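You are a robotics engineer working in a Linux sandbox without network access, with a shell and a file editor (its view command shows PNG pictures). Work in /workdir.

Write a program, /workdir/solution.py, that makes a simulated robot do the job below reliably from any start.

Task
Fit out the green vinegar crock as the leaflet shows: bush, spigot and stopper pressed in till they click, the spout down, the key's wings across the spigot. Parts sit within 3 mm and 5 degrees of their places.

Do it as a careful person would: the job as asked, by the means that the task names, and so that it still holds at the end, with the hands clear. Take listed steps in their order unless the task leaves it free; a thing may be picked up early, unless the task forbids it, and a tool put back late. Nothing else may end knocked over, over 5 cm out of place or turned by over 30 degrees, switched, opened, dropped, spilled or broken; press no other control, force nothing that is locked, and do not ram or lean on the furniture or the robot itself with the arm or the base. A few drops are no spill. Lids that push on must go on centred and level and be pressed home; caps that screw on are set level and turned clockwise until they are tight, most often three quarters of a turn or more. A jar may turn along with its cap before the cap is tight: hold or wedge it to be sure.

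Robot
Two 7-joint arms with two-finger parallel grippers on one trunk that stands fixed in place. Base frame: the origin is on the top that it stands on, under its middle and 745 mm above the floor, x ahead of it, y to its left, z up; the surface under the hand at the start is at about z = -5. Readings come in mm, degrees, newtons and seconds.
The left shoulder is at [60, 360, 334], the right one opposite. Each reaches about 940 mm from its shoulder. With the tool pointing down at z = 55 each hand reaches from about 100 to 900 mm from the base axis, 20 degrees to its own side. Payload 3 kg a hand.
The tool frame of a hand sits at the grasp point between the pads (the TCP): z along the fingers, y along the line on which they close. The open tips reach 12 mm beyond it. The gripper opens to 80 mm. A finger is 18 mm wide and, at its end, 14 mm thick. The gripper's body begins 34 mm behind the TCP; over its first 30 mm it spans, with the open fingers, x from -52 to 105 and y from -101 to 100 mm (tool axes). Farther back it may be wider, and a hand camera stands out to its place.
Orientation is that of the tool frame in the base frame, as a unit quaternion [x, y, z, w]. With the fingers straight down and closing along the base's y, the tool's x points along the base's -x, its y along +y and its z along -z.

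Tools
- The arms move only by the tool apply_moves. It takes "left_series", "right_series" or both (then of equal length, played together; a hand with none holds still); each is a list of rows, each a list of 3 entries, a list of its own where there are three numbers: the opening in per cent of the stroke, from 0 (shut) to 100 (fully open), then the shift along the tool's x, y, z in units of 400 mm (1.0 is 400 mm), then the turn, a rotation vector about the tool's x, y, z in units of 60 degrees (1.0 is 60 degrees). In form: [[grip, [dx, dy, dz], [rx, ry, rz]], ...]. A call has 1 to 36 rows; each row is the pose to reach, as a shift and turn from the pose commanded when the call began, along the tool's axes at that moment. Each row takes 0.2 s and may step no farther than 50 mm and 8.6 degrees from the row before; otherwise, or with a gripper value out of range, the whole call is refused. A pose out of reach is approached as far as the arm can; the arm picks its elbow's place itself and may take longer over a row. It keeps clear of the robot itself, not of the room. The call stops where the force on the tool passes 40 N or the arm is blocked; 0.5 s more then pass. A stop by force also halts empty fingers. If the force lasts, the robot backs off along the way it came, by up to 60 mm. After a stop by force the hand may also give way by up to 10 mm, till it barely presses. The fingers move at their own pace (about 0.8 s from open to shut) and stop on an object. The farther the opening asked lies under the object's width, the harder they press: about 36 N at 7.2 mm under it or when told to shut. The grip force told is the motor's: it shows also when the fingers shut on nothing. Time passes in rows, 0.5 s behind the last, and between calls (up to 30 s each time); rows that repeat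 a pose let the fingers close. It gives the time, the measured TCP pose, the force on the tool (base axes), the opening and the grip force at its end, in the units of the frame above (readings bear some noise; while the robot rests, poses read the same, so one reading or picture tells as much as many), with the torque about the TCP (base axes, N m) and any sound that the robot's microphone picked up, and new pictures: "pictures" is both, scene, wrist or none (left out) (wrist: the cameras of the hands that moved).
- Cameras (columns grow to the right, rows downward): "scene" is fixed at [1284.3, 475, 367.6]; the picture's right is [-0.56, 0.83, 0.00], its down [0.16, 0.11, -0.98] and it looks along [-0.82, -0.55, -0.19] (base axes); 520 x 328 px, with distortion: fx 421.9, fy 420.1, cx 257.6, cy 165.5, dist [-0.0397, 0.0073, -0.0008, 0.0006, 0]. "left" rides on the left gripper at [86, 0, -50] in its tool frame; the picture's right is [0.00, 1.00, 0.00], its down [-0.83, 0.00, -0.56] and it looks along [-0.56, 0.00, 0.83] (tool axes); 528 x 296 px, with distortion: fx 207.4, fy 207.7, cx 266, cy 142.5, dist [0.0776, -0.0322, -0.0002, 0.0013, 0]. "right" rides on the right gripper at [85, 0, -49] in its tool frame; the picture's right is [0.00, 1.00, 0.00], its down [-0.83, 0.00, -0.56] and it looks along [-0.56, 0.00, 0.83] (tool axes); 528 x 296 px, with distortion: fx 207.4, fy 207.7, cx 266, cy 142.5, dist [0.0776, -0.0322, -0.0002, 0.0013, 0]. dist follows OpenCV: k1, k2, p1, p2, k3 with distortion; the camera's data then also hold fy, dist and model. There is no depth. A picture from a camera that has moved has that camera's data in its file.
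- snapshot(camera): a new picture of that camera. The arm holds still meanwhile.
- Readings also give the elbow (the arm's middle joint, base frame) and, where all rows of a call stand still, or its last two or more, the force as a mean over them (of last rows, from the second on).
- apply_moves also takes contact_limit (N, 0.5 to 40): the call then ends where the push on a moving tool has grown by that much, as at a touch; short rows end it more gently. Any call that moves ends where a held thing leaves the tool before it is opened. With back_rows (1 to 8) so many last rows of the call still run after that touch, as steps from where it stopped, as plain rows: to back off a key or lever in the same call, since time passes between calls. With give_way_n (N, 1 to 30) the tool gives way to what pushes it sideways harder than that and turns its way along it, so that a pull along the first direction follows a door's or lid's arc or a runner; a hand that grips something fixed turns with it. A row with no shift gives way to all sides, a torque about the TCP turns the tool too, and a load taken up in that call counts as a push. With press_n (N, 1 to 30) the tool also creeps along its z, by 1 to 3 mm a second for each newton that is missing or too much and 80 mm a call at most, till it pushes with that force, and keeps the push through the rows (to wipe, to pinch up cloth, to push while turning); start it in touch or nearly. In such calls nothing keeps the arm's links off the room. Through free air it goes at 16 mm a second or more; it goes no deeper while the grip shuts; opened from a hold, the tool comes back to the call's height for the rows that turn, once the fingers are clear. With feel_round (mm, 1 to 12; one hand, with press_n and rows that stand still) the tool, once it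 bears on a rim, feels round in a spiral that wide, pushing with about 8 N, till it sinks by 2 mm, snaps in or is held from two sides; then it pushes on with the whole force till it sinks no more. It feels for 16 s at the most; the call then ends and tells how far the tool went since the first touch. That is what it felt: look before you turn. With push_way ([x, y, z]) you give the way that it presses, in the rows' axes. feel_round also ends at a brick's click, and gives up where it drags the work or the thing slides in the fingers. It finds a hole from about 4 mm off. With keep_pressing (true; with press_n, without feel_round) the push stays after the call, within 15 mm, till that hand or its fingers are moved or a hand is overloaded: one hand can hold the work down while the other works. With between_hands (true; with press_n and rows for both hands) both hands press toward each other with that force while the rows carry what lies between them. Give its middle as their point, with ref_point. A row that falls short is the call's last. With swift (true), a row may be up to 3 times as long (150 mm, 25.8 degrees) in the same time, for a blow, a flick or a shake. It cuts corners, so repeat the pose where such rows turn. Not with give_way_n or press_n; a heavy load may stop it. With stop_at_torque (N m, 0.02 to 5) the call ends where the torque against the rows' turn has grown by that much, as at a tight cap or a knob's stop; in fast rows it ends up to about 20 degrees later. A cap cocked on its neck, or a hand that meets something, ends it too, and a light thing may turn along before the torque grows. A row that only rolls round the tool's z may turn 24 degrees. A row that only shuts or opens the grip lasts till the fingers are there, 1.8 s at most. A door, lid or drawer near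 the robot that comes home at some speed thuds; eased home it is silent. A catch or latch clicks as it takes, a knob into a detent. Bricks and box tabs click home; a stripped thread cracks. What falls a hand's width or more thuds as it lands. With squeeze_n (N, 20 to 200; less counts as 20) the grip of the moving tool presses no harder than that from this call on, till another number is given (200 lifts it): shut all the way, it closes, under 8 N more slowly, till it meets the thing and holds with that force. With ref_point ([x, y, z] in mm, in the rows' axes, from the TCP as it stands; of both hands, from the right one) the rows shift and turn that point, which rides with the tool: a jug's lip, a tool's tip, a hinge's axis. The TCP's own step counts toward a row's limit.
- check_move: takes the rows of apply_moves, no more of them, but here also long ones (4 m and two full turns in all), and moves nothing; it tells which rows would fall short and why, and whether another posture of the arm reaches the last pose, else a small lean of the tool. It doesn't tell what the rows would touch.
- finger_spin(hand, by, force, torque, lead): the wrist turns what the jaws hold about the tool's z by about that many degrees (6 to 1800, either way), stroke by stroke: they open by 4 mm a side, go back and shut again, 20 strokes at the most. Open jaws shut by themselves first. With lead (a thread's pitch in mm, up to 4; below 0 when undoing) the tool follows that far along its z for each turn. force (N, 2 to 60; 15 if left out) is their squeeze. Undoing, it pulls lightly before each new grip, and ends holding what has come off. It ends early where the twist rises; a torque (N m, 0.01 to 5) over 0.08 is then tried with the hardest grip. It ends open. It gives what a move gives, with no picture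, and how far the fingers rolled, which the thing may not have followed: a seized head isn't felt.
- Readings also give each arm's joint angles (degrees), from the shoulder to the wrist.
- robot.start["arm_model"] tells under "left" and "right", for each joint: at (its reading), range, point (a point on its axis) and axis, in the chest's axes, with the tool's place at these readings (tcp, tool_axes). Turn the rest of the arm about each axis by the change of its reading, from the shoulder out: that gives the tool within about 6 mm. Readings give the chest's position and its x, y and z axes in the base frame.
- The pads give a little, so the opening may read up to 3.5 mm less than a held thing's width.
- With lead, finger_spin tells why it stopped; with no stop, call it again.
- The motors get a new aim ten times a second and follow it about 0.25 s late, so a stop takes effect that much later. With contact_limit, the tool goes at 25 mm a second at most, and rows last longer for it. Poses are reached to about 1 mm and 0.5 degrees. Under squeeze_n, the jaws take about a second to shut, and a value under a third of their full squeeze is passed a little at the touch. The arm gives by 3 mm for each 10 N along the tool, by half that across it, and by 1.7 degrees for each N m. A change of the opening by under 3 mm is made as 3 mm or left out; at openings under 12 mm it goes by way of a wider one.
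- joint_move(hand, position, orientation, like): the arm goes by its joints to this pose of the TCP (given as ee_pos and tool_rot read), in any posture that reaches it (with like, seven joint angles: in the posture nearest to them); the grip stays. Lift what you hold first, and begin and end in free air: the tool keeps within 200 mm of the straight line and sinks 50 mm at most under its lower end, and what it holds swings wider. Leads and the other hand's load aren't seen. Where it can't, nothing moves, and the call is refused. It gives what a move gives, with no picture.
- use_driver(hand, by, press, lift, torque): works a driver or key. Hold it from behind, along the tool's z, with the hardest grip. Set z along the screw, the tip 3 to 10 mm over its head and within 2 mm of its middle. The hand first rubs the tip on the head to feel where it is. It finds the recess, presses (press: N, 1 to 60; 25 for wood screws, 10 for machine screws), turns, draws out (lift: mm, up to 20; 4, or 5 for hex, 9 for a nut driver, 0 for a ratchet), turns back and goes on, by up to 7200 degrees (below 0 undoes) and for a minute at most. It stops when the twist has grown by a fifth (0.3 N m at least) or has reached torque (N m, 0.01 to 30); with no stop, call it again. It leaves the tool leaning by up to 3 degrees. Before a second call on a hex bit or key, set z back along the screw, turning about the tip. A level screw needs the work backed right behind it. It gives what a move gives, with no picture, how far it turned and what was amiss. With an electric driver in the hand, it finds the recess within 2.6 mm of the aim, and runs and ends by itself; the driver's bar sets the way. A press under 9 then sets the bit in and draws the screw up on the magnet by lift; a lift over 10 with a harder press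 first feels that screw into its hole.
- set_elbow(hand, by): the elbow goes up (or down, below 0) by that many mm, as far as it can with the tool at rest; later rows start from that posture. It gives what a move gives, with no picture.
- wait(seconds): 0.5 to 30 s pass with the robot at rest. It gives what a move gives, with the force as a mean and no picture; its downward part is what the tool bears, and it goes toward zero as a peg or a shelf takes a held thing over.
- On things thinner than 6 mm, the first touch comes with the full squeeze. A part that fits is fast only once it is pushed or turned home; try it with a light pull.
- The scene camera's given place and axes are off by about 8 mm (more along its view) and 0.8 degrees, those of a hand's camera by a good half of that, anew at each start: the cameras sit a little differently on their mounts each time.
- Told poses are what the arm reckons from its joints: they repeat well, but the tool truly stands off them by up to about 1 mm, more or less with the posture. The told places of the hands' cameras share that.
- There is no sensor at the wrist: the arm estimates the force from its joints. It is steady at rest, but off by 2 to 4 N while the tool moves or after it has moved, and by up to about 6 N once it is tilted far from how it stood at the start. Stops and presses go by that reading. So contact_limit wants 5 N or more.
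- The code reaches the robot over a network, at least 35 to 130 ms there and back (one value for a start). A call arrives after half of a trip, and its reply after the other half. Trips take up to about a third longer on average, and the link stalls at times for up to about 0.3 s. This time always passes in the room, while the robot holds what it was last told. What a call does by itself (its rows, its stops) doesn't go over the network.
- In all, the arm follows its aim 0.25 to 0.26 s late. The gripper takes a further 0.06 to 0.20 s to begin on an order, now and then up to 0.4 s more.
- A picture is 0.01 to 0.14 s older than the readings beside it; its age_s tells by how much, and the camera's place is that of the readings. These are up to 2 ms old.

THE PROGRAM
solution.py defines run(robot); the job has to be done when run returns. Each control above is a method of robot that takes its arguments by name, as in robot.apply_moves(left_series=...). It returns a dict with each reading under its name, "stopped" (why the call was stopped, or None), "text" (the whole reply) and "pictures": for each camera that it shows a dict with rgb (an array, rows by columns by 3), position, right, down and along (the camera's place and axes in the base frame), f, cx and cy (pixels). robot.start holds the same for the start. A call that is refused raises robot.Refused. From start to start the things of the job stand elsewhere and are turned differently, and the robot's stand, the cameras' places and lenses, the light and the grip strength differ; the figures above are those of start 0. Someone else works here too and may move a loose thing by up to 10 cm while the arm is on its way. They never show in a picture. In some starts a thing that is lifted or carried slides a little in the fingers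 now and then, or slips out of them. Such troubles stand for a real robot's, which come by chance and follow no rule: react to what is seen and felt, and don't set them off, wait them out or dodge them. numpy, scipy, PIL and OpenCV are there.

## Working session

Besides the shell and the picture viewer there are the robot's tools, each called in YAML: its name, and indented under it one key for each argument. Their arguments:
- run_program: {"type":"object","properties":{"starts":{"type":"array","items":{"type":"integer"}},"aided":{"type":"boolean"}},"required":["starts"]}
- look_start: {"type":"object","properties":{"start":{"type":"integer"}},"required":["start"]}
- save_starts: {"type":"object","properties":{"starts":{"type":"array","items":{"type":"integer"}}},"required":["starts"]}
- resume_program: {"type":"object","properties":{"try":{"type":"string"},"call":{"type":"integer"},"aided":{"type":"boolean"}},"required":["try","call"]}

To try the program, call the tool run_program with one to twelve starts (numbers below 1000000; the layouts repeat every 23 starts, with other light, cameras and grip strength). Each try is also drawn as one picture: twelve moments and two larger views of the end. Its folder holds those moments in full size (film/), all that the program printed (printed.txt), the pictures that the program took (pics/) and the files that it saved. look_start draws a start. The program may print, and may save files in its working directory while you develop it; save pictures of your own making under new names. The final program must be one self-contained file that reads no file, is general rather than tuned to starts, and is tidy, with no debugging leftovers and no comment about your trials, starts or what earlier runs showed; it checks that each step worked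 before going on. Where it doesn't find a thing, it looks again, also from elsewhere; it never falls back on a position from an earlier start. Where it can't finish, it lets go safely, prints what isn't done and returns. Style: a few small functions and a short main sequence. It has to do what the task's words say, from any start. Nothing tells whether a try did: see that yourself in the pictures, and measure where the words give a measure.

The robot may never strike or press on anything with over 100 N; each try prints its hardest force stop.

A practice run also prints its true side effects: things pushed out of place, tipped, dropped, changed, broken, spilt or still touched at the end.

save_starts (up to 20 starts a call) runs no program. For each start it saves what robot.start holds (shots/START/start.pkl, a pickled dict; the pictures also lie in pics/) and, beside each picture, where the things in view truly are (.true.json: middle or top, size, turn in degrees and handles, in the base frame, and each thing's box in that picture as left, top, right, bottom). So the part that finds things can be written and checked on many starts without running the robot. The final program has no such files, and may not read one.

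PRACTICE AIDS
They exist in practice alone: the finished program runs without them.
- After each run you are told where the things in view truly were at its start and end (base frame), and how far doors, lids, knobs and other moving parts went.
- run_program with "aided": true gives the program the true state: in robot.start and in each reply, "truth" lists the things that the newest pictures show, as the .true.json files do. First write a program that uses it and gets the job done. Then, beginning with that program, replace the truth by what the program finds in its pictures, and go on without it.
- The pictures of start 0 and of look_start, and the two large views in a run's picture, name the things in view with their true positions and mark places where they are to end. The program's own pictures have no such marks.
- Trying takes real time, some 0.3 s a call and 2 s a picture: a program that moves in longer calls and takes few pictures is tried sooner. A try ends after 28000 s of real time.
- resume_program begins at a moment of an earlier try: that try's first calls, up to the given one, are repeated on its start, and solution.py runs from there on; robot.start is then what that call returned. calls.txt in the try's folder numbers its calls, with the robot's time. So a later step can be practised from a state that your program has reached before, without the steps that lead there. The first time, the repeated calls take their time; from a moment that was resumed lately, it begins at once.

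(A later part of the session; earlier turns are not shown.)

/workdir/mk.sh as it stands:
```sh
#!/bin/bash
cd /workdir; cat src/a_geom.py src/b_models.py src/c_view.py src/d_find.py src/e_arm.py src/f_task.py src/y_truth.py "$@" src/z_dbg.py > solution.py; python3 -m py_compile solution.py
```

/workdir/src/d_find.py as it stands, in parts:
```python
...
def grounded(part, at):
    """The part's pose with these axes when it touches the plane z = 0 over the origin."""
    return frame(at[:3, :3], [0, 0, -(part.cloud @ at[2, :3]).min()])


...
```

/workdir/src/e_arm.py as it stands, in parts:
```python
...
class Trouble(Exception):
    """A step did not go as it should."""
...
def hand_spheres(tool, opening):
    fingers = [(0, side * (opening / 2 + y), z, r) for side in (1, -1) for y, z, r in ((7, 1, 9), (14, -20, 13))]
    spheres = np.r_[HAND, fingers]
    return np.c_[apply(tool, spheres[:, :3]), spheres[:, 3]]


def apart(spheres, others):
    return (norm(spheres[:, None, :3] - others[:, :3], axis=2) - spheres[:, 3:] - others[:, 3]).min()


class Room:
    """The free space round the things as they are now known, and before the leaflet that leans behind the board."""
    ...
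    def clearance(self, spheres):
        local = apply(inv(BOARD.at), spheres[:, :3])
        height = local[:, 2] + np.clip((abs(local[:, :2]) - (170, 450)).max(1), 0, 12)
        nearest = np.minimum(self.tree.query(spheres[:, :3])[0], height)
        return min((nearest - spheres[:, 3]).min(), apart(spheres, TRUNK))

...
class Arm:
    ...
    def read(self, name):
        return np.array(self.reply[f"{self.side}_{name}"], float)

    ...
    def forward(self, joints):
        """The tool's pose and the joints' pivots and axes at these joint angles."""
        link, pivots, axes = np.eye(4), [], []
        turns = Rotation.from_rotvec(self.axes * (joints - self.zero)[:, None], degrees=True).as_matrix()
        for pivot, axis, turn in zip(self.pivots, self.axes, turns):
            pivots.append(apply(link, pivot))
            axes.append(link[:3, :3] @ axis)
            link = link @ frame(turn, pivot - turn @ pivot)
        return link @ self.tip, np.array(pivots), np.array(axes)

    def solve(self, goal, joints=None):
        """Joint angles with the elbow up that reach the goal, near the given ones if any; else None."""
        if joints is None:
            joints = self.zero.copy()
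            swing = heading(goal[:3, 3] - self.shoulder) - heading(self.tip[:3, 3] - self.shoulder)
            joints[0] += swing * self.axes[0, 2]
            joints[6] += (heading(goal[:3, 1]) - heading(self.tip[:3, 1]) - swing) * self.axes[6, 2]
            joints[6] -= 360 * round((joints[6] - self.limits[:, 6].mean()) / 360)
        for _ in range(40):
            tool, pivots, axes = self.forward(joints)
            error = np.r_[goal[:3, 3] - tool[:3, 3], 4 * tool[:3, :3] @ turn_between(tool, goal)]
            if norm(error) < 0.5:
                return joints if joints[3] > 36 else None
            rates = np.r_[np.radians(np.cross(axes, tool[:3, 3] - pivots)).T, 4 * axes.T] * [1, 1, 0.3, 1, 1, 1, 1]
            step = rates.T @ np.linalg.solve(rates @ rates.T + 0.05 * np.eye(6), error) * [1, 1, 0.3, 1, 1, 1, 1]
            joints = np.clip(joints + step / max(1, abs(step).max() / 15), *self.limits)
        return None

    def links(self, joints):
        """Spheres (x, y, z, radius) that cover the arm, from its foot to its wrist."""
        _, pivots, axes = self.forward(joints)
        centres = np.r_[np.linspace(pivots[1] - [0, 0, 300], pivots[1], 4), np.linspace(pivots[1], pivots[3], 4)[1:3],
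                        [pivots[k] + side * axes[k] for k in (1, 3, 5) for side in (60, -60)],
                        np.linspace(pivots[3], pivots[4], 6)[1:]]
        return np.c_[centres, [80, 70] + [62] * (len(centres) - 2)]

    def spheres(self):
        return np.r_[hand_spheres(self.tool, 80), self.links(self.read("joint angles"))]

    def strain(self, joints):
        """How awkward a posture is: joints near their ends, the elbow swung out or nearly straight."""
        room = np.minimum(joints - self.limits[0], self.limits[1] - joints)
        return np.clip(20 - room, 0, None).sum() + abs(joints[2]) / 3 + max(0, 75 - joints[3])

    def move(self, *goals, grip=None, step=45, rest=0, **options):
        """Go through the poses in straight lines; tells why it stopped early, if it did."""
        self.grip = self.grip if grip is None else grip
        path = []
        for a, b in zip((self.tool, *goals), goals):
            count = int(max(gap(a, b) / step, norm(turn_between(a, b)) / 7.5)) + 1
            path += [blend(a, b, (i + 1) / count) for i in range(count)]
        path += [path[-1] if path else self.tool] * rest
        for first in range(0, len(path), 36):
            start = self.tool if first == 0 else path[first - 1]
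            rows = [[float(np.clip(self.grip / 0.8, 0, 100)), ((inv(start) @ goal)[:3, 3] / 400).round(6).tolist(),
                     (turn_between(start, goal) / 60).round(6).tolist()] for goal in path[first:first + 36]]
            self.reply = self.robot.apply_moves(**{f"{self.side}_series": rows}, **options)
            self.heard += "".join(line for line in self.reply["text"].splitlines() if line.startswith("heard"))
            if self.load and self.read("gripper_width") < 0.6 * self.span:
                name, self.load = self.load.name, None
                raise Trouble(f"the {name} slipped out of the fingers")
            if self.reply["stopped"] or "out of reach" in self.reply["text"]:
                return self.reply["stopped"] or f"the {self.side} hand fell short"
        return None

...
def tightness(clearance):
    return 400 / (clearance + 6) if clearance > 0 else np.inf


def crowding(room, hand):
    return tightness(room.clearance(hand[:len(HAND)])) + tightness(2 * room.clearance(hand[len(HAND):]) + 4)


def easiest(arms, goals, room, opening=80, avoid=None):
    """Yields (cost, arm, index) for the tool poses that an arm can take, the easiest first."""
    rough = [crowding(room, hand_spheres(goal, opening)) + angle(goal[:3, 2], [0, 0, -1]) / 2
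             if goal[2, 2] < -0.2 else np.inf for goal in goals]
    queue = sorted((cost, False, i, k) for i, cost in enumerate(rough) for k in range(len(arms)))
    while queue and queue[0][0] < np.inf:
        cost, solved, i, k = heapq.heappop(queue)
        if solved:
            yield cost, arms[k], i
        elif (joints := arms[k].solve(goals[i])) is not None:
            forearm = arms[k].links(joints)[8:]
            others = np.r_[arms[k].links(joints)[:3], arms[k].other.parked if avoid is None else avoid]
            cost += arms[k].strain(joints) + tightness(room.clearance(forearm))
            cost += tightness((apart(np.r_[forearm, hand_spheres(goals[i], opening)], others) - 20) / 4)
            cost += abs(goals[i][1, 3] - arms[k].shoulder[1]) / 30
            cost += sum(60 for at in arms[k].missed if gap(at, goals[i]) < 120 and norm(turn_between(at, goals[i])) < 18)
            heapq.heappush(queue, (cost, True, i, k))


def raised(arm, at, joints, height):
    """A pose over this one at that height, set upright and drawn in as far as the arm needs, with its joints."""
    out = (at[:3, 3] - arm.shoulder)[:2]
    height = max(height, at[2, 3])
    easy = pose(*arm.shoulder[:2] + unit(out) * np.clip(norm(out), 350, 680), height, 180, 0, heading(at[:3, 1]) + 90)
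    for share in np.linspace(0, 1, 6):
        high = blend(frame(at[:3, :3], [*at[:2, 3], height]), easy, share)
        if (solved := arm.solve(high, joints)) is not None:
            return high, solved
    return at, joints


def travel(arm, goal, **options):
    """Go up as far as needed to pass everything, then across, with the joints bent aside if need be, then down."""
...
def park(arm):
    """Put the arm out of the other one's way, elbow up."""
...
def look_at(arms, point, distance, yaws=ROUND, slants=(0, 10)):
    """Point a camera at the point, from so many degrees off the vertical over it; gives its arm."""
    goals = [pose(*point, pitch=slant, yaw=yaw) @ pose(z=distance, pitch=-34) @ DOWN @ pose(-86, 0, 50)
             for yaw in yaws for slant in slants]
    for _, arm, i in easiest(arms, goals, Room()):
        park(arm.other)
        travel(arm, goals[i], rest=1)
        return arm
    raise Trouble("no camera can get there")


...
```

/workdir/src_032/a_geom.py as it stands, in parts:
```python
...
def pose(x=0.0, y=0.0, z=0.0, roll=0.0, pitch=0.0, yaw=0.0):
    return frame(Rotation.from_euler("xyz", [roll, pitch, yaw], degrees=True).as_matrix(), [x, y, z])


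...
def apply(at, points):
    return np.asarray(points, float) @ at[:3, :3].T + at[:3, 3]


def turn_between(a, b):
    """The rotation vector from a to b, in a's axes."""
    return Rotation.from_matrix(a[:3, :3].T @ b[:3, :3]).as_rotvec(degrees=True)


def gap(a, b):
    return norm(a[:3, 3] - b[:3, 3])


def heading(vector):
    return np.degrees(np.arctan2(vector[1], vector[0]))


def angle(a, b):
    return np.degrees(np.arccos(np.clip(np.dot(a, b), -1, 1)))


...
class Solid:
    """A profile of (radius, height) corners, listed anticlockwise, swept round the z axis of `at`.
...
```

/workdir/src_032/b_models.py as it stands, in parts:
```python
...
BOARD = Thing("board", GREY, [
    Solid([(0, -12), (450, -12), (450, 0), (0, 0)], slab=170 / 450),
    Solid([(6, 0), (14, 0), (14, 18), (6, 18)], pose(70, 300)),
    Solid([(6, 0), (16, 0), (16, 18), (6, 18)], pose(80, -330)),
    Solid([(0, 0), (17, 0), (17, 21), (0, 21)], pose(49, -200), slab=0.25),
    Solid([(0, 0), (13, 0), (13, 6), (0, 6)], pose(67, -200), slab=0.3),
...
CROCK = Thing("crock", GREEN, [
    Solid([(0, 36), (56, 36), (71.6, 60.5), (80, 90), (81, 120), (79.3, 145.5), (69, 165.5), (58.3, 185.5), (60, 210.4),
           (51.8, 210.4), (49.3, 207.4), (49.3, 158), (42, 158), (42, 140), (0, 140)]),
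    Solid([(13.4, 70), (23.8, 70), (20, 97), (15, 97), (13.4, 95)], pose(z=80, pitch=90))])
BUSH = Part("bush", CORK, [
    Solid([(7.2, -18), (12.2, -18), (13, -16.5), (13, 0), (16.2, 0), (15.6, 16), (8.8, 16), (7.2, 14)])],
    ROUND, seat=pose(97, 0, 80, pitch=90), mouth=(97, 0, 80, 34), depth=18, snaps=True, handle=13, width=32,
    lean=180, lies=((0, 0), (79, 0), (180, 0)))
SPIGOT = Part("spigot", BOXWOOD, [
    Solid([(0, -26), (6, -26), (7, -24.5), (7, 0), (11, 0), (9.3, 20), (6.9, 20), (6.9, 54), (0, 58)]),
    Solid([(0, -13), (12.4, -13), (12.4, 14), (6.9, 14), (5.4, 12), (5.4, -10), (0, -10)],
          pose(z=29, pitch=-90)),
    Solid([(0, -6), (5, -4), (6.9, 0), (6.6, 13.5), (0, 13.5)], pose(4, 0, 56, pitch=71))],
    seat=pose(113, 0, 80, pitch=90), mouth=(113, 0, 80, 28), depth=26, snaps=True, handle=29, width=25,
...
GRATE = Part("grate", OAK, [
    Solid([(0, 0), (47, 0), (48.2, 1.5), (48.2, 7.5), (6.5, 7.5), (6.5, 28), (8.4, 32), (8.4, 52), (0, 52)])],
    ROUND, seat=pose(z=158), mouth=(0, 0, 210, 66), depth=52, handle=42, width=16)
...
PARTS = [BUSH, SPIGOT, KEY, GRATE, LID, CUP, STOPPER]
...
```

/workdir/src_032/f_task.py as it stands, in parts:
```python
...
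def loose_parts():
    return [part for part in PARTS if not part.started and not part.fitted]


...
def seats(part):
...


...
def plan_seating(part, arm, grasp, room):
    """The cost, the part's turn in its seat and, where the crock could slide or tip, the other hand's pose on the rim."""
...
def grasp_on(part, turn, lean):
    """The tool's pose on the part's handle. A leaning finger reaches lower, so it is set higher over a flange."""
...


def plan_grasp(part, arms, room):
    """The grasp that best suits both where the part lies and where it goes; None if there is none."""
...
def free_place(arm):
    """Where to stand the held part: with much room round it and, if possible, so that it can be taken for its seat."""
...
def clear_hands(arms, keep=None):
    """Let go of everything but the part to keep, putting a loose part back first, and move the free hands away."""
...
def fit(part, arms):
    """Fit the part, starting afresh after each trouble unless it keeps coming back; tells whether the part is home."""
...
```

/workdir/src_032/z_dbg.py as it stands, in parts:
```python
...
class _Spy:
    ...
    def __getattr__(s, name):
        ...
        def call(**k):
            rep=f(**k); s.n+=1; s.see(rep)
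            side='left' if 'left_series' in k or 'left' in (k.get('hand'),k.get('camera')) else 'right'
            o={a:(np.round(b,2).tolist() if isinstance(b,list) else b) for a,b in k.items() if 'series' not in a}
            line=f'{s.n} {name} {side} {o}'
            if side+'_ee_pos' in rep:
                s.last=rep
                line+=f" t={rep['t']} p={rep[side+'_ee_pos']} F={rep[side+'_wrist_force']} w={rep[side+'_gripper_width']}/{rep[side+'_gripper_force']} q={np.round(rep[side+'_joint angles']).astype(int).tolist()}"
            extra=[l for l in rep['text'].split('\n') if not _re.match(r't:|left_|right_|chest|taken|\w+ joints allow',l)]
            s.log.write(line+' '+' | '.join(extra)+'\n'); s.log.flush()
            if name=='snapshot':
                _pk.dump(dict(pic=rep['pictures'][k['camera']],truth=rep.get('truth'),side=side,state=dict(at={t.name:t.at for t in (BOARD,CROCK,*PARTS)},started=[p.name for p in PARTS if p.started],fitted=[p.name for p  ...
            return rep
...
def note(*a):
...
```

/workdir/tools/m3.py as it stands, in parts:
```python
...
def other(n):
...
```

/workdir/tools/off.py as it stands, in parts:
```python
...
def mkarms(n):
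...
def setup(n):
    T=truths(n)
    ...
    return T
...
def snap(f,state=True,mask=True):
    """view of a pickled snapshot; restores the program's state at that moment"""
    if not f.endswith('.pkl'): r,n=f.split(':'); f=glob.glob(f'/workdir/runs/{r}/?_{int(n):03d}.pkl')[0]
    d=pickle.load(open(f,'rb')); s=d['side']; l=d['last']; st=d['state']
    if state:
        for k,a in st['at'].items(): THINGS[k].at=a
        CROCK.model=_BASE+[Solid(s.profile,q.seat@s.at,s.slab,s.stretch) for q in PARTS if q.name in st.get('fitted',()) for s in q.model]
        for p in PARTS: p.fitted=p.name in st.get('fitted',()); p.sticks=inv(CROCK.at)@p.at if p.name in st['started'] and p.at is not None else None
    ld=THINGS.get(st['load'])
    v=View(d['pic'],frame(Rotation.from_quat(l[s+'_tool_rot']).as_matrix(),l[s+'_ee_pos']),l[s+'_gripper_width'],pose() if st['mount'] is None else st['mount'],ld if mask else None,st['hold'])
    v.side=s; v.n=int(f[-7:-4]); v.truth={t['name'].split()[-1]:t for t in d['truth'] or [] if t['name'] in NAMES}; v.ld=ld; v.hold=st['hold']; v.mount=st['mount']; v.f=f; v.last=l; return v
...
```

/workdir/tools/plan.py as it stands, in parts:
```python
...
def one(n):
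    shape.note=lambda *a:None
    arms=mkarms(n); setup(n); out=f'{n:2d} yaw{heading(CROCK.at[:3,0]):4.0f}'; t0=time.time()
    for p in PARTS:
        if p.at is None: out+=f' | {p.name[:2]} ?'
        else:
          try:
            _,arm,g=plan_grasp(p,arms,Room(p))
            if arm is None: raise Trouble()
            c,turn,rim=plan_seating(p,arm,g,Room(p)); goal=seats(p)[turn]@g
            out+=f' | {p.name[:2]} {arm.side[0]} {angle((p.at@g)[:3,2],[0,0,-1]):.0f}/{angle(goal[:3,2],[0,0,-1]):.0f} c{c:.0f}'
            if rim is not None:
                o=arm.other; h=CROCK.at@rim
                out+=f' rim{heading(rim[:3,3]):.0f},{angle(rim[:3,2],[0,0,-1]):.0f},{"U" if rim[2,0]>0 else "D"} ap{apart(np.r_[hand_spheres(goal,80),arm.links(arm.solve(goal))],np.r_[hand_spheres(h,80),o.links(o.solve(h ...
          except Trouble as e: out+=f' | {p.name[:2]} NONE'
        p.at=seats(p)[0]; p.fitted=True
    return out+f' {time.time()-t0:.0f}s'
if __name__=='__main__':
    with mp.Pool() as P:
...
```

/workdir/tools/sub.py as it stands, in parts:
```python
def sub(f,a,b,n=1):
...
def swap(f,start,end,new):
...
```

```bash
cd /workdir && cat tools/sub.py && python3 - <<'E'
exec(open('tools/sub.py').read())
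f='src/e_arm.py'
sub(f,"[80, 70] + [62]","[98, 88] + [62]")
swap(f,"def easiest(","def raised(",'''def easiest(arms, goals, room, opening=80, avoid=None, hover=75):
    """Yields (cost, arm, index) for the tool poses that an arm can take and hover over, the easiest first."""
    rough = [crowding(room, hand_spheres(goal, opening)) + angle(goal[:3, 2], [0, 0, -1]) / 2
             if goal[2, 2] < -0.2 else np.inf for goal in goals]
    queue = sorted((cost, False, i, k) for i, cost in enumerate(rough) for k in range(len(arms)))
    while queue and queue[0][0] < np.inf:
        cost, solved, i, k = heapq.heappop(queue)
        arm, goal = arms[k], goals[i]
        if solved:
            if arm.solve(pose(z=hover) @ goal) is not None:
                yield cost, arm, i
        elif (joints := arm.solve(goal)) is not None:
            links = arm.links(joints)
            others = np.r_[links[:3], arm.other.parked if avoid is None else avoid]
            cost += arm.strain(joints) + tightness(room.clearance(links[8:])) + abs(goal[1, 3] - arm.shoulder[1]) / 30
            cost += tightness((apart(np.r_[links[8:], hand_spheres(goal, opening)], others) - 20) / 4)
            heapq.heappush(queue, (cost + arm.wariness(goal), True, i, k))


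''')
sub(f,"    def move(self, *goals",'''    def wariness(self, goal):
        """The cost of a pose for being like those that the hand has failed to get to."""
        cost = sum(max(0, 150 - 6 * norm(turn_between(at, goal))) for at in self.missed if gap(at, goal) < 120)
        return cost if cost < 250 else np.inf

    def move(self, *goals''')
E
cat > /tmp/mock.py <<'E'
# kinematic rehearsal of the planning: python3 mock.py seed layouts...
exec(open('/workdir/tools/off.py').read())
import time
LOG=[]
shape.note=lambda *a:LOG.append(a); shape.check=lambda *a,**k:None
def put(arm,goal,j):
    arm.reply={**arm.reply,arm.side+'_ee_pos':goal[:3,3],arm.side+'_tool_rot':Rotation.from_matrix(goal[:3,:3]).as_quat(),arm.side+'_joint angles':j}
def reach(self,*goals,**k):
    j=self.solve(goals[-1])
    if j is None: j=self.solve(goals[-1],self.read('joint angles'))
    if j is None: raise Trouble('mock: no IK')
    put(self,goals[-1],j)
Arm.reach=reach
def mpick(part,arms,plan):
    g=plan(part,arms,Room(part))
    if g is None: raise Trouble('no '+plan.__name__)
    arm=g.arm; goal=part.at@g.at; OUT.append(f"{part.name[:3]}{'S' if plan is plan_shift else ''}:{arm.side[0]}{angle(g.at[:3,2],[0,0,-1]):.0f}/{LOG[-1][1] if LOG and LOG[-1][0]=='cost' else 0:.0f}")
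    park(arm.other); travel(arm,pose(z=75)@goal); arm.reach(goal)
    arm.load,arm.hold,arm.origin,part.at=part,inv(g.at),part.at,None; arm.reach(pose(z=50)@goal); return arm
def mfit(part,arms):
    if not any(a.load for a in arms):
      for _ in range(3):
        if plan_grasp(part,arms,Room(part)): break
        near=[o for o in loose_parts() if o.at is not None and 0<gap(o.at,part.at)<200]
        moved=next((o for o in near if plan_grasp(part,arms,Room(part,o))),part)
        arm=mpick(moved,arms,plan_shift); place=free_place(arm); travel(arm,pose(z=35)@place@inv(arm.hold)); moved.at=grounded(moved,pose(yaw=heading(place[:3,0])))if moved not in(BUSH,SPIGOT) else place; moved.at[:3,3]=[*place[:2,3],BOARD.at[2,3]] if moved not in(BUSH,SPIGOT) else place[:3,3]; arm.load=None; arm.reach(pose(z=15)@arm.tool)
      mpick(part,arms,plan_grasp)
    arm=next(a for a in arms if a.load)
    _,turn,rim=plan_seating(part,arm,inv(arm.hold),Room(part))
    if turn is None: raise Trouble('no room')
    travel(arm,pose(z=35)@seats(part)[turn]@pose(z=part.depth+10)@inv(arm.hold))
    if rim is not None: travel(arm.other,pose(z=45)@CROCK.at@rim); arm.other.reach(CROCK.at@rim)
    arm.reach(pose(z=50)@seats(part)[turn]@pose(z=12)@inv(arm.hold)); arm.load=None
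    CROCK.model=CROCK.model+[Solid(s.profile,part.seat@s.at,s.slab,s.stretch) for s in part.model]; part.fitted=True
    if rim is not None: park(arm); arm.other.reach(pose(z=50)@arm.other.tool)
def shove(part,rng):
    for _ in range(100):
        a=rng.uniform(0,6.28); d=rng.uniform(30,100); at=pose(d*np.cos(a),d*np.sin(a))@part.at@pose(yaw=rng.uniform(-40,40))
        c=apply(at,part.cloud); loc=apply(inv(BOARD.at),c)
        if (abs(loc[:,:2])<(168,448)).all() and Room(part).tree.query(c[c[:,2]>BOARD.at[2,3]+4])[0].min()>8 and gap(at,CROCK.at)>150: part.at=at; return
if __name__=='__main__':
  seed=int(sys.argv[1])
  for n in map(int,sys.argv[2:]):
    CROCK.model=list(_BASE); setup(n); arms=mkarms(n); OUT=[]; t0=time.time(); rng=np.random.default_rng(seed*100+n)
    for a in arms: a.reach(a.home)
    if seed:
        for p in PARTS[2:]:
            if p.at is not None: shove(p,rng)
    bad=''
    for p in PARTS:
        if p.at is None: OUT.append(p.name+'?'); p.fitted=True; continue
        for k in range(4):
            try: mfit(p,arms); break
            except Trouble as e:
                OUT.append(f'[{e}]')
                try:
                    for a in arms:
                        if a.load is None: park(a)
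                except Trouble as e: OUT.append(f'[park {e}]')
        if not p.fitted: bad=f'FAIL {p.name} {None if p.at is None else p.at[:2,3].round()}'; break
    print(seed,n,bad,*OUT,f'{time.time()-t0:.0f}s',flush=True)
E
nproc; seq 0 22 | OMP_NUM_THREADS=1 xargs -P $(nproc) -n 1 python3 /tmp/mock.py 0 | sort -k2n
```

```text
def sub(f,a,b,n=1):
    f='/workdir/src/'+f+'.py' if '/' not in f else f
    s=open(f).read(); assert a in s,(f,a); open(f,'w').write(s.replace(a,b,n))
def swap(f,start,end,new):
    f='/workdir/src/'+f+'.py' if '/' not in f else f
    s=open(f).read(); a=s.index(start); b=s.index(end,a+1) if end else len(s); open(f,'w').write(s[:a]+new+s[b:])
2
Still running in the background as job /tmp/bash_jobs.1000/3514225269f0 (pid 6493).
```

```bash
cat /tmp/bash_jobs.1000/3514225269f0/stdout /tmp/bash_jobs.1000/3514225269f0/stderr | tail -30
```

```text
def sub(f,a,b,n=1):
    f='/workdir/src/'+f+'.py' if '/' not in f else f
    s=open(f).read(); assert a in s,(f,a); open(f,'w').write(s.replace(a,b,n))
def swap(f,start,end,new):
    f='/workdir/src/'+f+'.py' if '/' not in f else f
    s=open(f).read(); a=s.index(start); b=s.index(end,a+1) if end else len(s); open(f,'w').write(s[:a]+new+s[b:])
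2
0 0  bus:r60/214 spi:r65/207 key:l20/192 gra:r25/127 lid:l0/71 cup:r0/59 sto:l10/111 66s
0 1  cupS:r0/208 bus:r55/208 spi:l70/210 key:l20/183 gra:r0/69 lid:l5/68 cup:r0/68 sto:l5/105 73s
0 2  cupS:r0/210 bus:r55/210 spi:l70/233 key:l20/200 gra:r25/128 lid:l0/62 cup:r0/54 sto:l5/114 97s
0 3  bus:r55/212 spi:l70/215 key:l20/187 gra:r20/140 lid:l0/64 cup:r0/71 sto:l10/90 67s
0 4  bus:r55/214 spi:r60/198 key:l35/216 gra:l15/122 lid:l0/56 cup:l5/90 sto:l10/126 93s
0 5  bus:r55/215 spi:r65/195 key:r30/207 grate? lid:l10/75 cup:r25/108 sto:l20/102 82s
0 6  bus:r55/216 spi:r60/203 key:l0/207 gra:l5/118 lid:l0/57 cup:l25/103 sto:l5/85 83s
0 7  bus:r55/210 spi:r75/250 key:l5/194 gra:r30/142 lid:l0/56 cup:l0/75 sto:l0/78 79s
0 8  bus:r55/217 spi:r60/195 key:l10/202 gra:l15/123 lid:l10/72 cup:l5/125 sto:l30/123 97s
0 9  bus:r45/235 spi:r65/219 key:l20/207 gra:r0/67 lid:l0/63 cup:r40/134 sto:l0/82 69s
0 10  bus:r45/223 spi:r60/212 key:r0/203 gra:r0/73 lid:r0/73 cup:r0/54 sto:l10/110 73s
0 11  bus:r40/231 spi:r70/218 key:l5/199 gra:l10/121 lid:l0/69 cup:l0/86 sto:l0/86 52s
0 12  bus:r55/210 spi:l65/215 key:l20/191 gra:r5/99 lid:l0/64 cup:r5/82 sto:r5/118 64s
0 13  bus:r55/209 spi:l60/198 key:l20/186 gra:r0/70 lid:l0/60 cup:l0/97 sto:l5/124 59s
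0 14  bus:r45/225 spi:r65/238 key:r5/202 gra:r5/81 lid:r0/74 cup:r0/54 sto:r10/88 71s
0 15  bus:r55/206 spi:l65/216 key:l5/195 gra:l0/116 lid:l0/62 cup:r0/66 sto:l10/88 61s
0 16  bus:r55/226 spi:r60/213 key:l5/196 gra:l35/181 lid:l0/61 cup:l5/98 sto:l20/96 89s
0 17  bus:r45/223 spi:r60/209 key:r5/206 gra:r5/86 lid:r0/81 cup:r5/63 sto:r10/99 71s
0 18  bus:r40/214 spi:r65/190 key:r25/187 gra:r15/114 lid:l5/81 cup:r5/73 sto:r30/121 78s
0 19  bus:r55/213 spi:r60/190 key:r25/240 gra:l15/229 lid:l0/58 cup:l10/139 sto:l30/113 108s
0 20  bus:r60/215 spi:r60/197 key:l25/217 gra:l0/88 lid:l0/56 cup:r40/140 sto:l20/95 88s
0 21  bus:r55/214 spi:r60/200 key:l5/201 gra:l10/113 [the left arm finds no free way] gra:l10/114 [the left arm finds no free way] gra:l10/116 [the left arm finds no free way] gra:l10/116 lid:l0/57 cup:r40/136 sto:l30/113 119s
0 22  bus:r55/214 spi:r65/210 key:l20/189 gra:r0/76 lid:l0/65 cup:r0/72 sto:l0/91 71s
```

```bash
cd /workdir && cat > /tmp/l4.py <<'E'
__name__='x'
exec(open('/tmp/mock.py').read())
for n in (21,19,16):
    setup(n); arms=l,r=mkarms(n)
    for a in arms: a.reach(a.home)
    CROCK.model=_BASE+[Solid(s.profile,q.seat@s.at,s.slab,s.stretch) for q in PARTS[:3] for s in q.model]
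    for q in PARTS[:3]: q.at=None
    part=GRATE; room=Room(part)
    choices = list(itertools.product(part.turns, range(-min(part.lean, 100), 66, 5)))
    grasps = [grasp_on(part, *choice) for choice in choices]
    goals=[part.at @ g for g in grasps]
    print(n)
    for cost,arm,i in itertools.islice(easiest(arms[:1],goals,room,part.width+24),6):
        j=arm.solve(goals[i]); fore=arm.links(j)[8:]; H=hand_spheres(goals[i],40)
        others=np.r_[arm.links(j)[:3],arm.other.parked]
        print(round(cost),arm.side,choices[i],'lean to',round(heading(-goals[i][:3,2])),j.round(),'strain',round(arm.strain(j)),'crowd',round(crowding(room,H)),'fore',round(room.clearance(fore)),'apartH',round(apart(H,others)),'apartF',round(apart(fore,others)),'seat',round(min(999,plan_seating(part,arm,grasps[i],room)[0])))
        hv=pose(z=75)@goals[i]; last=arm.solve(hv); s=''
        for h in range(130,431,50):
            up,jj=raised(arm,hv,last,h); L=arm.links(jj)[8:]; H=hand_spheres(up,80)
            c=[room.clearance(x[None]) for x in L]
            s+=f' z{up[2,3]:.0f}: H{room.clearance(H):.0f} L{min(c):.0f}@{np.argmin(c)} O{apart(np.r_[H,L],r.spheres()):.0f} |'
        print('   ',s)
E
OMP_NUM_THREADS=1 python3 /tmp/l4.py
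```

```text
21
58 left (180, -20) lean to 0 [ 73.  22.   2. 138.  37.  31.  41.] strain 1 crowd 11 fore 61 apartH 103 apartF 118 seat 68
     z130: H79 L56@3 O108 | z180: H79 L56@3 O89 | z230: H79 L55@3 O77 | z280: H79 L56@3 O70 | z330: H79 L57@3 O77 | z380: H79 L57@3 O99 | z430: H79 L58@3 O126 |
58 left (210, -20) lean to 30 [ 75.  21.   3. 141.  58.  21.  53.] strain 1 crowd 11 fore 47 apartH 131 apartF 123 seat 68
     z130: H72 L36@3 O137 | z180: H72 L34@3 O115 | z230: H72 L34@3 O105 | z280: H72 L35@3 O102 | z330: H72 L37@3 O108 | z380: H72 L38@3 O126 | z430: H72 L41@3 O128 |
58 left (180, -15) lean to 0 [ 74.  21.   3. 140.  32.  27.  47.] strain 1 crowd 11 fore 39 apartH 101 apartF 128 seat 59
     z130: H73 L37@3 O106 | z180: H73 L37@3 O86 | z230: H73 L37@3 O73 | z280: H73 L38@3 O68 | z330: H73 L39@3 O75 | z380: H73 L40@3 O97 | z430: H73 L41@3 O121 |
58 left (300, -15) lean to 120 [  82.   22.  -12.  144.  -64.   -2. -105.] strain 4 crowd 13 fore 64 apartH 120 apartF 178 seat 59
     z130: H44 L17@3 O125 | z180: H44 L-3@3 O114 | z230: H44 L-11@3 O102 | z280: H44 L-17@3 O97 | z330: H44 L-20@3 O103 | z380: H44 L-21@3 O122 | z430: H44 L-23@3 O126 |
58 left (30, 20) lean to 30 [  75.   21.    3.  141.   58.   21. -127.] strain 1 crowd 12 fore 47 apartH 135 apartF 123 seat 63
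     z130: H72 L36@3 O140 | z180: H72 L34@3 O126 | z230: H72 L34@3 O110 | z280: H72 L35@3 O102 | z330: H72 L37@3 O108 | z380: H72 L38@3 O126 | z430: H72 L41@3 O150 |
59 left (0, 15) lean to 0 [  74.   21.    3.  140.   32.   27. -133.] strain 1 crowd 11 fore 39 apartH 101 apartF 128 seat 58
     z130: H95 L37@3 O106 | z180: H112 L37@3 O86 | z230: H112 L37@3 O73 | z280: H111 L38@3 O68 | z330: H112 L39@3 O75 | z380: H112 L40@3 O97 | z430: H111 L41@3 O121 |
19
148 left (60, 45) lean to 60 [  83.   32.    1.  122.  116.   27. -146.] strain 0 crowd 45 fore 14 apartH 35 apartF 44 seat 999
     z130: H56 L7@6 O42 | z180: H90 L7@6 O52 | z230: H90 L6@7 O28 | z280: H89 L6@7 O19 | z330: H90 L11@7 O11 | z380: H90 L18@7 O23 | z430: H89 L14@3 O55 |
172 left (90, 15) lean to 90 [ 85.  31.   1. 128.   4.   6.  -9.] strain 0 crowd 20 fore 1 apartH 21 apartF 123 seat 57
     z130: H60 L1@6 O22 | z180: H104 L5@6 O8 | z230: H104 L6@7 O-1 | z280: H104 L6@7 O-12 | z330: H105 L5@7 O6 | z380: H104 L5@7 O11 | z430: H104 L5@7 O-2 |
176 left (60, 40) lean to 60 [  84.   32.    2.  121.  109.   22. -139.] strain 1 crowd 53 fore 6 apartH 35 apartF 28 seat 102
     z130: H56 L-2@6 O35 | z180: H91 L0@6 O52 | z230: H92 L1@7 O24 | z280: H91 L4@7 O14 | z330: H91 L11@7 O11 | z380: H92 L17@3 O23 | z430: H91 L12@3 O55 |
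16
91 left (180, -45) lean to 0 [ 82.  28.  -4. 130.  61.  54.  27.] strain 1 crowd 16 fore 42 apartH 56 apartF 74 seat 999
     z130: H44 L49@6 O63 | z180: H45 L55@6 O59 | z230: H45 L61@7 O37 | z280: H44 L64@7 O35 | z330: H45 L67@3 O35 | z380: H45 L66@3 O52 | z430: H44 L66@3 O79 |
92 left (180, -40) lean to 0 [ 84.  26.  -3. 131.  60.  49.  29.] strain 1 crowd 18 fore 30 apartH 57 apartF 74 seat 999
     z130: H40 L39@6 O63 | z180: H41 L45@7 O56 | z230: H41 L49@7 O36 | z280: H40 L51@3 O35 | z330: H41 L49@3 O35 | z380: H41 L48@3 O53 | z430: H40 L49@3 O78 |
94 left (180, -50) lean to 0 [ 80.  30.  -4. 128.  63.  60.  25.] strain 1 crowd 16 fore 38 apartH 56 apartF 77 seat 999
     z130: H45 L59@6 O63 | z180: H50 L64@6 O62 | z230: H48 L70@6 O40 | z280: H49 L76@7 O34 | z330: H50 L78@7 O34 | z380: H48 L82@7 O50 | z430: H49 L83@3 O79 |
96 left (0, 40) lean to 0 [  84.   26.   -3.  131.   60.   49. -151.] strain 1 crowd 22 fore 30 apartH 57 apartF 73 seat 101
     z130: H40 L39@6 O63 | z180: H41 L45@7 O56 | z230: H41 L49@7 O36 | z280: H40 L51@3 O35 | z330: H41 L49@3 O35 | z380: H41 L48@3 O53 | z430: H40 L49@3 O78 |
97 left (180, -35) lean to 0 [ 85.  25.  -3. 133.  57.  44.  33.] strain 1 crowd 20 fore 18 apartH 57 apartF 77 seat 999
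     z130: H36 L28@7 O63 | z180: H37 L33@7 O54 | z230: H36 L35@3 O35 | z280: H36 L33@3 O36 | z330: H37 L32@3 O36 | z380: H36 L31@3 O55 | z430: H36 L32@3 O77 |
97 left (0, 35) lean to 0 [  85.   25.   -3.  133.   57.   44. -147.] strain 1 crowd 20 fore 18 apartH 57 apartF 77 seat 84
     z130: H36 L28@7 O63 | z180: H37 L33@7 O54 | z230: H36 L35@3 O35 | z280: H36 L33@3 O36 | z330: H37 L32@3 O36 | z380: H36 L31@3 O55 | z430: H36 L32@3 O77 |
```

```bash
cd /workdir && python3 - <<'E'
exec(open('tools/sub.py').read())
f='src/e_arm.py'
sub(f,"[98, 88] + [62]","[100, 85] + [62]")
sub(f,"""            joints[0] += swing * self.axes[0, 2]
""","""            joints[0] += swing * self.axes[0, 2]
            joints[:3] += np.array([-1, 0, 1]) * (joints[0] - np.clip(joints[0], -55, 55))     # the elbow shuns the trunk
""")
E
OMP_NUM_THREADS=1 python3 /tmp/l4.py | cut -c1-200
```

```text
21
56 left (300, -10) lean to 120 [  53.   23.   17.  144.  -59.    9. -114.] strain 6 crowd 11 fore 59 apartH 114 apartF 192 seat 53
     z130: H60 L4@3 O124 | z180: H61 L-17@3 O111 | z230: H60 L-26@3 O99 | z280: H60 L-29@3 O93 | z330: H61 L-32@3 O99 | z380: H60 L-34@3 O118 | z430: H60 L-33@3 O116 |
58 left (300, -5) lean to 120 [  52.   22.   19.  144.  -39.   13. -132.] strain 6 crowd 10 fore 33 apartH 110 apartF 208 seat 48
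     z130: H78 L-5@3 O121 | z180: H78 L-14@3 O104 | z230: H78 L-20@3 O93 | z280: H78 L-23@3 O89 | z330: H78 L-23@3 O95 | z380: H78 L-25@3 O107 | z430: H78 L-26@3 O105 |
59 left (90, 10) lean to 90 [ 56.  22.  14. 147. -34.   3.  13.] strain 5 crowd 15 fore 37 apartH 154 apartF 190 seat 53
     z130: H46 L-8@3 O144 | z180: H46 L-16@3 O136 | z230: H47 L-20@3 O132 | z280: H46 L-21@3 O126 | z330: H46 L-20@3 O131 | z380: H47 L-22@3 O135 | z430: H46 L-22@3 O127 |
59 left (300, -15) lean to 120 [ 53.  23.  15. 141. -82.   8. -93.] strain 5 crowd 13 fore 74 apartH 118 apartF 185 seat 59
     z130: H44 L29@3 O128 | z180: H44 L-8@3 O114 | z230: H44 L-23@3 O102 | z280: H44 L-31@3 O97 | z330: H44 L-35@3 O103 | z380: H44 L-36@3 O122 | z430: H44 L-39@3 O126 |
59 left (120, 10) lean to 120 [ 53.  23.  17. 144. -59.   9.  66.] strain 6 crowd 14 fore 59 apartH 114 apartF 192 seat 53
     z130: H56 L4@3 O124 | z180: H57 L-17@3 O111 | z230: H56 L-26@3 O100 | z280: H56 L-29@3 O93 | z330: H57 L-32@3 O99 | z380: H56 L-34@3 O118 | z430: H56 L-33@3 O116 |
60 left (120, 15) lean to 120 [ 53.  23.  15. 141. -82.   8.  87.] strain 5 crowd 14 fore 74 apartH 118 apartF 185 seat 58
     z130: H44 L29@3 O128 | z180: H44 L-8@3 O118 | z230: H44 L-23@3 O105 | z280: H44 L-31@3 O97 | z330: H44 L-35@3 O103 | z380: H44 L-36@3 O122 | z430: H44 L-39@3 O126 |
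19
110 left (90, 25) lean to 90 [ 57.  37.  19. 120. -87.   3.  67.] strain 6 crowd 18 fore 77 apartH 29 apartF 88 seat 66
     z130: H60 L28@3 O42 | z180: H72 L-4@3 O32 | z230: H72 L-17@3 O11 | z280: H72 L-17@3 O-2 | z330: H72 L-17@3 O16 | z380: H72 L-17@3 O34 | z430: H72 L-16@3 O31 |
113 left (90, 20) lean to 90 [ 55.  37.  23. 123. -66.   8.  46.] strain 8 crowd 19 fore 52 apartH 28 apartF 105 seat 62
     z130: H60 L14@3 O36 | z180: H87 L-1@3 O20 | z230: H87 L-7@3 O7 | z280: H88 L-7@3 O-7 | z330: H87 L-5@3 O11 | z380: H87 L-5@3 O32 | z430: H88 L-7@7 O15 |
116 left (90, 30) lean to 90 [  59.   38.   17.  115. -118.    1.   98.] strain 11 crowd 17 fore 70 apartH 29 apartF 46 seat 74
     z130: H58 L71@3 O42 | z180: H59 L6@3 O40 | z230: H58 L-26@3 O15 | z280: H58 L-29@3 O3 | z330: H59 L-28@3 O21 | z380: H58 L-26@3 O34 | z430: H58 L-27@3 O48 |
123 left (90, 15) lean to 90 [ 54.  36.  26. 124. -52.  13.  34.] strain 9 crowd 20 fore 37 apartH 24 apartF 105 seat 57
     z130: H60 L14@3 O22 | z180: H104 L7@3 O8 | z230: H104 L6@3 O-1 | z280: H104 L6@3 O-12 | z330: H105 L5@7 O6 | z380: H104 L1@7 O11 | z430: H104 L-1@7 O-2 |
141 left (60, 15) lean to 60 [ 53.  36.  28. 125. -26.  12. -21.] strain 9 crowd 35 fore 31 apartH 23 apartF 122 seat 57
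     z130: H56 L26@3 O20 | z180: H102 L26@3 O6 | z230: H108 L27@3 O0 | z280: H108 L23@7 O-10 | z330: H108 L19@7 O8 | z380: H108 L17@7 O19 | z430: H108 L16@7 O5 |
145 left (60, 20) lean to 60 [ 52.  37.  28. 128. -18.   5. -28.] strain 9 crowd 41 fore 23 apartH 27 apartF 134 seat 62
     z130: H56 L21@3 O34 | z180: H102 L22@3 O17 | z230: H104 L22@3 O8 | z280: H104 L20@7 O-5 | z330: H104 L16@7 O11 | z380: H104 L15@7 O22 | z430: H104 L15@7 O23 |
16
98 left (180, -40) lean to 0 [ 46.  31.  33. 134.  40.  37.  41.] strain 11 crowd 18 fore 61 apartH 55 apartF 95 seat 999
     z130: H40 L56@7 O66 | z180: H41 L53@7 O56 | z230: H41 L51@7 O36 | z280: H40 L49@7 O35 | z330: H41 L49@7 O35 | z380: H41 L49@3 O53 | z430: H40 L49@3 O78 |
98 left (180, -45) lean to 0 [ 45.  32.  33. 132.  42.  41.  38.] strain 11 crowd 16 fore 71 apartH 54 apartF 93 seat 999
     z130: H44 L70@7 O66 | z180: H45 L66@7 O59 | z230: H45 L64@7 O37 | z280: H44 L62@7 O35 | z330: H45 L62@7 O35 | z380: H45 L62@7 O52 | z430: H44 L64@7 O79 |
100 left (0, 35) lean to 0 [  47.   29.   34.  135.   36.   32. -134.] strain 11 crowd 20 fore 41 apartH 55 apartF 101 seat 84
     z130: H36 L39@3 O66 | z180: H37 L38@3 O54 | z230: H36 L35@3 O35 | z280: H36 L34@3 O36 | z330: H37 L33@3 O36 | z380: H36 L32@3 O55 | z430: H36 L31@3 O77 |
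100 left (180, -35) lean to 0 [ 47.  29.  34. 135.  36.  32.  46.] strain 11 crowd 20 fore 41 apartH 55 apartF 101 seat 999
     z130: H36 L39@3 O66 | z180: H37 L38@3 O54 | z230: H36 L35@3 O35 | z280: H36 L34@3 O36 | z330: H37 L33@3 O36 | z380: H36 L32@3 O55 | z430: H36 L31@3 O77 |
100 left (150, -35) lean to -30 [ 48.  34.  34. 126.  11.  49.  42.] strain 11 crowd 13 fore 61 apartH 40 apartF 75 seat 999
     z130: H45 L59@6 O36 | z180: H46 L52@6 O35 | z230: H46 L47@6 O24 | z280: H45 L44@6 O14 | z330: H46 L43@6 O31 | z380: H46 L43@6 O49 | z430: H45 L44@6 O39 |
100 left (150, -30) lean to -30 [ 48.  32.  34. 128.   8.  44.  44.] strain 11 crowd 14 fore 41 apartH 41 apartF 89 seat 999
     z130: H38 L42@3 O36 | z180: H39 L41@7 O38 | z230: H38 L36@7 O25 | z280: H38 L34@7 O19 | z330: H39 L32@7 O37 | z380: H38 L31@7 O40 | z430: H38 L33@7 O32 |
```

```bash
cd /workdir && python3 - <<'E'
exec(open('tools/sub.py').read())
f='src/e_arm.py'
swap(f,"def easiest(","def raised(",'''def posture_cost(arm, goal, room, opening, avoid):
    if (joints := arm.solve(goal)) is None:
        return np.inf
    links = arm.links(joints)
    others = np.r_[links[:3], arm.other.parked if avoid is None else avoid]
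    cost = arm.strain(joints) + arm.wariness(goal) + abs(goal[1, 3] - arm.shoulder[1]) / 30
    cost += tightness((apart(np.r_[links[8:], hand_spheres(goal, opening)], others) - 20) / 4)
    return cost + tightness(room.clearance(links[8:]))


def easiest(arms, goals, room, opening=80, avoid=None, lifts=(0, 75)):
    """Yields (cost, arm, index) for the tool poses that an arm can take and hover over, the easiest first."""
    rough = [crowding(room, hand_spheres(goal, opening)) + angle(goal[:3, 2], [0, 0, -1]) / 2
             if goal[2, 2] < -0.2 else np.inf for goal in goals]
    queue = sorted((cost, i, k, lifts) for i, cost in enumerate(rough) for k in range(len(arms)))
    while queue and queue[0][0] < np.inf:
        cost, i, k, untried = heapq.heappop(queue)
        if untried:
            more = posture_cost(arms[k], pose(z=untried[0]) @ goals[i], room, opening, avoid)
            heapq.heappush(queue, (max(cost, rough[i] + more), i, k, untried[1:]))
        else:
            yield cost, arms[k], i


''')
sub(f,"easiest(arms, goals, Room()):","easiest(arms, goals, Room(), lifts=[0]):")
sub(f,'''joints near their ends, the elbow swung out or nearly straight."""''','''joints near their ends, the elbow swung out, the elbow or wrist nearly straight."""''')
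sub(f,"max(0, 75 - joints[3])","max(0, 75 - joints[3]) + max(0, 20 - joints[5])")
E
OMP_NUM_THREADS=1 python3 /tmp/l4.py | cut -c1-200
```

```text
21
65 left (180, -20) lean to 0 [ 51.  23.  22. 139.  23.  27.  51.] strain 7 crowd 11 fore 56 apartH 101 apartF 136 seat 68
     z130: H79 L55@3 O111 | z180: H79 L56@3 O89 | z230: H79 L56@3 O77 | z280: H79 L55@3 O70 | z330: H79 L56@3 O77 | z380: H79 L56@3 O99 | z430: H79 L56@3 O126 |
65 left (210, -25) lean to 30 [ 52.  22.  23. 142.  55.  19.  51.] strain 9 crowd 11 fore 63 apartH 137 apartF 132 seat 82
     z130: H76 L53@3 O138 | z180: H76 L51@3 O117 | z230: H76 L49@3 O109 | z280: H76 L49@3 O106 | z330: H76 L49@3 O112 | z380: H76 L49@3 O130 | z430: H76 L51@3 O129 |
66 left (180, -15) lean to 0 [ 52.  23.  23. 141.  15.  23.  59.] strain 8 crowd 11 fore 37 apartH 99 apartF 149 seat 59
     z130: H73 L37@3 O109 | z180: H73 L38@3 O86 | z230: H73 L37@3 O73 | z280: H73 L37@3 O68 | z330: H73 L38@3 O75 | z380: H73 L38@3 O97 | z430: H73 L38@3 O121 |
66 left (0, 15) lean to 0 [  52.   23.   23.  141.   15.   23. -121.] strain 8 crowd 11 fore 37 apartH 99 apartF 149 seat 58
     z130: H95 L37@3 O109 | z180: H112 L38@3 O86 | z230: H112 L37@3 O73 | z280: H111 L37@3 O68 | z330: H112 L38@3 O75 | z380: H112 L38@3 O97 | z430: H111 L38@3 O121 |
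66 left (0, 20) lean to 0 [  51.   23.   22.  139.   23.   27. -129.] strain 7 crowd 12 fore 56 apartH 101 apartF 136 seat 63
     z130: H92 L55@3 O111 | z180: H106 L56@3 O89 | z230: H116 L56@3 O77 | z280: H116 L55@3 O70 | z330: H116 L56@3 O77 | z380: H116 L56@3 O99 | z430: H116 L56@3 O126 |
66 left (210, -30) lean to 30 [ 51.  23.  23. 141.  62.  24.  43.] strain 8 crowd 12 fore 80 apartH 141 apartF 132 seat 999
     z130: H79 L73@3 O140 | z180: H80 L68@3 O121 | z230: H80 L65@3 O114 | z280: H79 L64@3 O110 | z330: H80 L64@3 O116 | z380: H80 L64@3 O134 | z430: H79 L66@3 O131 |
19
126 left (90, 20) lean to 90 [ 55.  37.  23. 123. -66.   8.  46.] strain 20 crowd 19 fore 52 apartH 28 apartF 105 seat 62
     z130: H60 L14@3 O36 | z180: H87 L-1@3 O20 | z230: H87 L-7@3 O7 | z280: H88 L-7@3 O-7 | z330: H87 L-5@3 O11 | z380: H87 L-5@3 O32 | z430: H88 L-7@7 O15 |
127 left (90, 25) lean to 90 [ 57.  37.  19. 120. -87.   3.  67.] strain 23 crowd 18 fore 77 apartH 29 apartF 88 seat 66
     z130: H60 L28@3 O42 | z180: H72 L-4@3 O32 | z230: H72 L-17@3 O11 | z280: H72 L-17@3 O-2 | z330: H72 L-17@3 O16 | z380: H72 L-17@3 O34 | z430: H72 L-16@3 O31 |
135 left (90, 30) lean to 90 [  59.   38.   17.  115. -118.    1.   98.] strain 30 crowd 17 fore 70 apartH 29 apartF 46 seat 74
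     z130: H58 L71@3 O42 | z180: H59 L6@3 O40 | z230: H58 L-26@3 O15 | z280: H58 L-29@3 O3 | z330: H59 L-28@3 O21 | z380: H58 L-26@3 O34 | z430: H58 L-27@3 O48 |
141 left (90, 15) lean to 90 [ 54.  36.  26. 124. -52.  13.  34.] strain 15 crowd 20 fore 37 apartH 24 apartF 105 seat 57
     z130: H60 L14@3 O22 | z180: H104 L7@3 O8 | z230: H104 L6@3 O-1 | z280: H104 L6@3 O-12 | z330: H105 L5@7 O6 | z380: H104 L1@7 O11 | z430: H104 L-1@7 O-2 |
160 left (60, 20) lean to 60 [ 52.  37.  28. 128. -18.   5. -28.] strain 24 crowd 41 fore 23 apartH 27 apartF 134 seat 62
     z130: H56 L21@3 O34 | z180: H102 L22@3 O17 | z230: H104 L22@3 O8 | z280: H104 L20@7 O-5 | z330: H104 L16@7 O11 | z380: H104 L15@7 O22 | z430: H104 L15@7 O23 |
163 left (60, 45) lean to 60 [  47.   40.   39.  118.  116.    9. -163.] strain 24 crowd 45 fore 37 apartH 33 apartF 45 seat 999
     z130: H56 L13@2 O38 | z180: H90 L10@2 O55 | z230: H90 L11@7 O28 | z280: H89 L7@7 O19 | z330: H90 L8@7 O11 | z380: H90 L11@7 O23 | z430: H89 L14@7 O55 |
16
98 left (180, -40) lean to 0 [ 46.  31.  33. 134.  40.  37.  41.] strain 11 crowd 18 fore 61 apartH 55 apartF 95 seat 999
     z130: H40 L56@7 O66 | z180: H41 L53@7 O56 | z230: H41 L51@7 O36 | z280: H40 L49@7 O35 | z330: H41 L49@7 O35 | z380: H41 L49@3 O53 | z430: H40 L49@3 O78 |
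98 left (180, -45) lean to 0 [ 45.  32.  33. 132.  42.  41.  38.] strain 11 crowd 16 fore 71 apartH 54 apartF 93 seat 999
     z130: H44 L70@7 O66 | z180: H45 L66@7 O59 | z230: H45 L64@7 O37 | z280: H44 L62@7 O35 | z330: H45 L62@7 O35 | z380: H45 L62@7 O52 | z430: H44 L64@7 O79 |
100 left (0, 35) lean to 0 [  47.   29.   34.  135.   36.   32. -134.] strain 11 crowd 20 fore 41 apartH 55 apartF 101 seat 84
     z130: H36 L39@3 O66 | z180: H37 L38@3 O54 | z230: H36 L35@3 O35 | z280: H36 L34@3 O36 | z330: H37 L33@3 O36 | z380: H36 L32@3 O55 | z430: H36 L31@3 O77 |
100 left (180, -35) lean to 0 [ 47.  29.  34. 135.  36.  32.  46.] strain 11 crowd 20 fore 41 apartH 55 apartF 101 seat 999
     z130: H36 L39@3 O66 | z180: H37 L38@3 O54 | z230: H36 L35@3 O35 | z280: H36 L34@3 O36 | z330: H37 L33@3 O36 | z380: H36 L32@3 O55 | z430: H36 L31@3 O77 |
101 left (180, -50) lean to 0 [ 43.  34.  33. 130.  44.  45.  35.] strain 11 crowd 16 fore 60 apartH 54 apartF 94 seat 999
     z130: H45 L78@2 O66 | z180: H50 L80@7 O62 | z230: H48 L77@7 O40 | z280: H49 L76@7 O34 | z330: H50 L74@7 O34 | z380: H48 L74@7 O50 | z430: H49 L76@7 O79 |
102 left (0, 40) lean to 0 [  46.   31.   33.  134.   40.   37. -139.] strain 11 crowd 22 fore 61 apartH 55 apartF 95 seat 101
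     z130: H40 L56@7 O66 | z180: H41 L53@7 O56 | z230: H41 L51@7 O36 | z280: H40 L49@7 O35 | z330: H41 L49@7 O35 | z380: H41 L49@3 O53 | z430: H40 L49@3 O78 |
```

```bash
cd /workdir && cat > /tmp/res3.py <<'E'

def run(robot):
    arms = left, right = Arm(robot, "left"), Arm(robot, "right")
    left.other, right.other = right, left
    for part in PARTS[:3]:
        CROCK.model += [Solid(solid.profile, part.seat @ solid.at, solid.slab, solid.stretch) for solid in part.model]
        part.fitted=True
    for part in PARTS[3:]:
        note("=====", part.name)
        if not fit(part, arms):
            print("Not fitted:", ", ".join(part.name for part in PARTS if not part.fitted))
            break
    clear_hands(arms)
E
./mk.sh /tmp/res3.py
```

```text
(no output)
```

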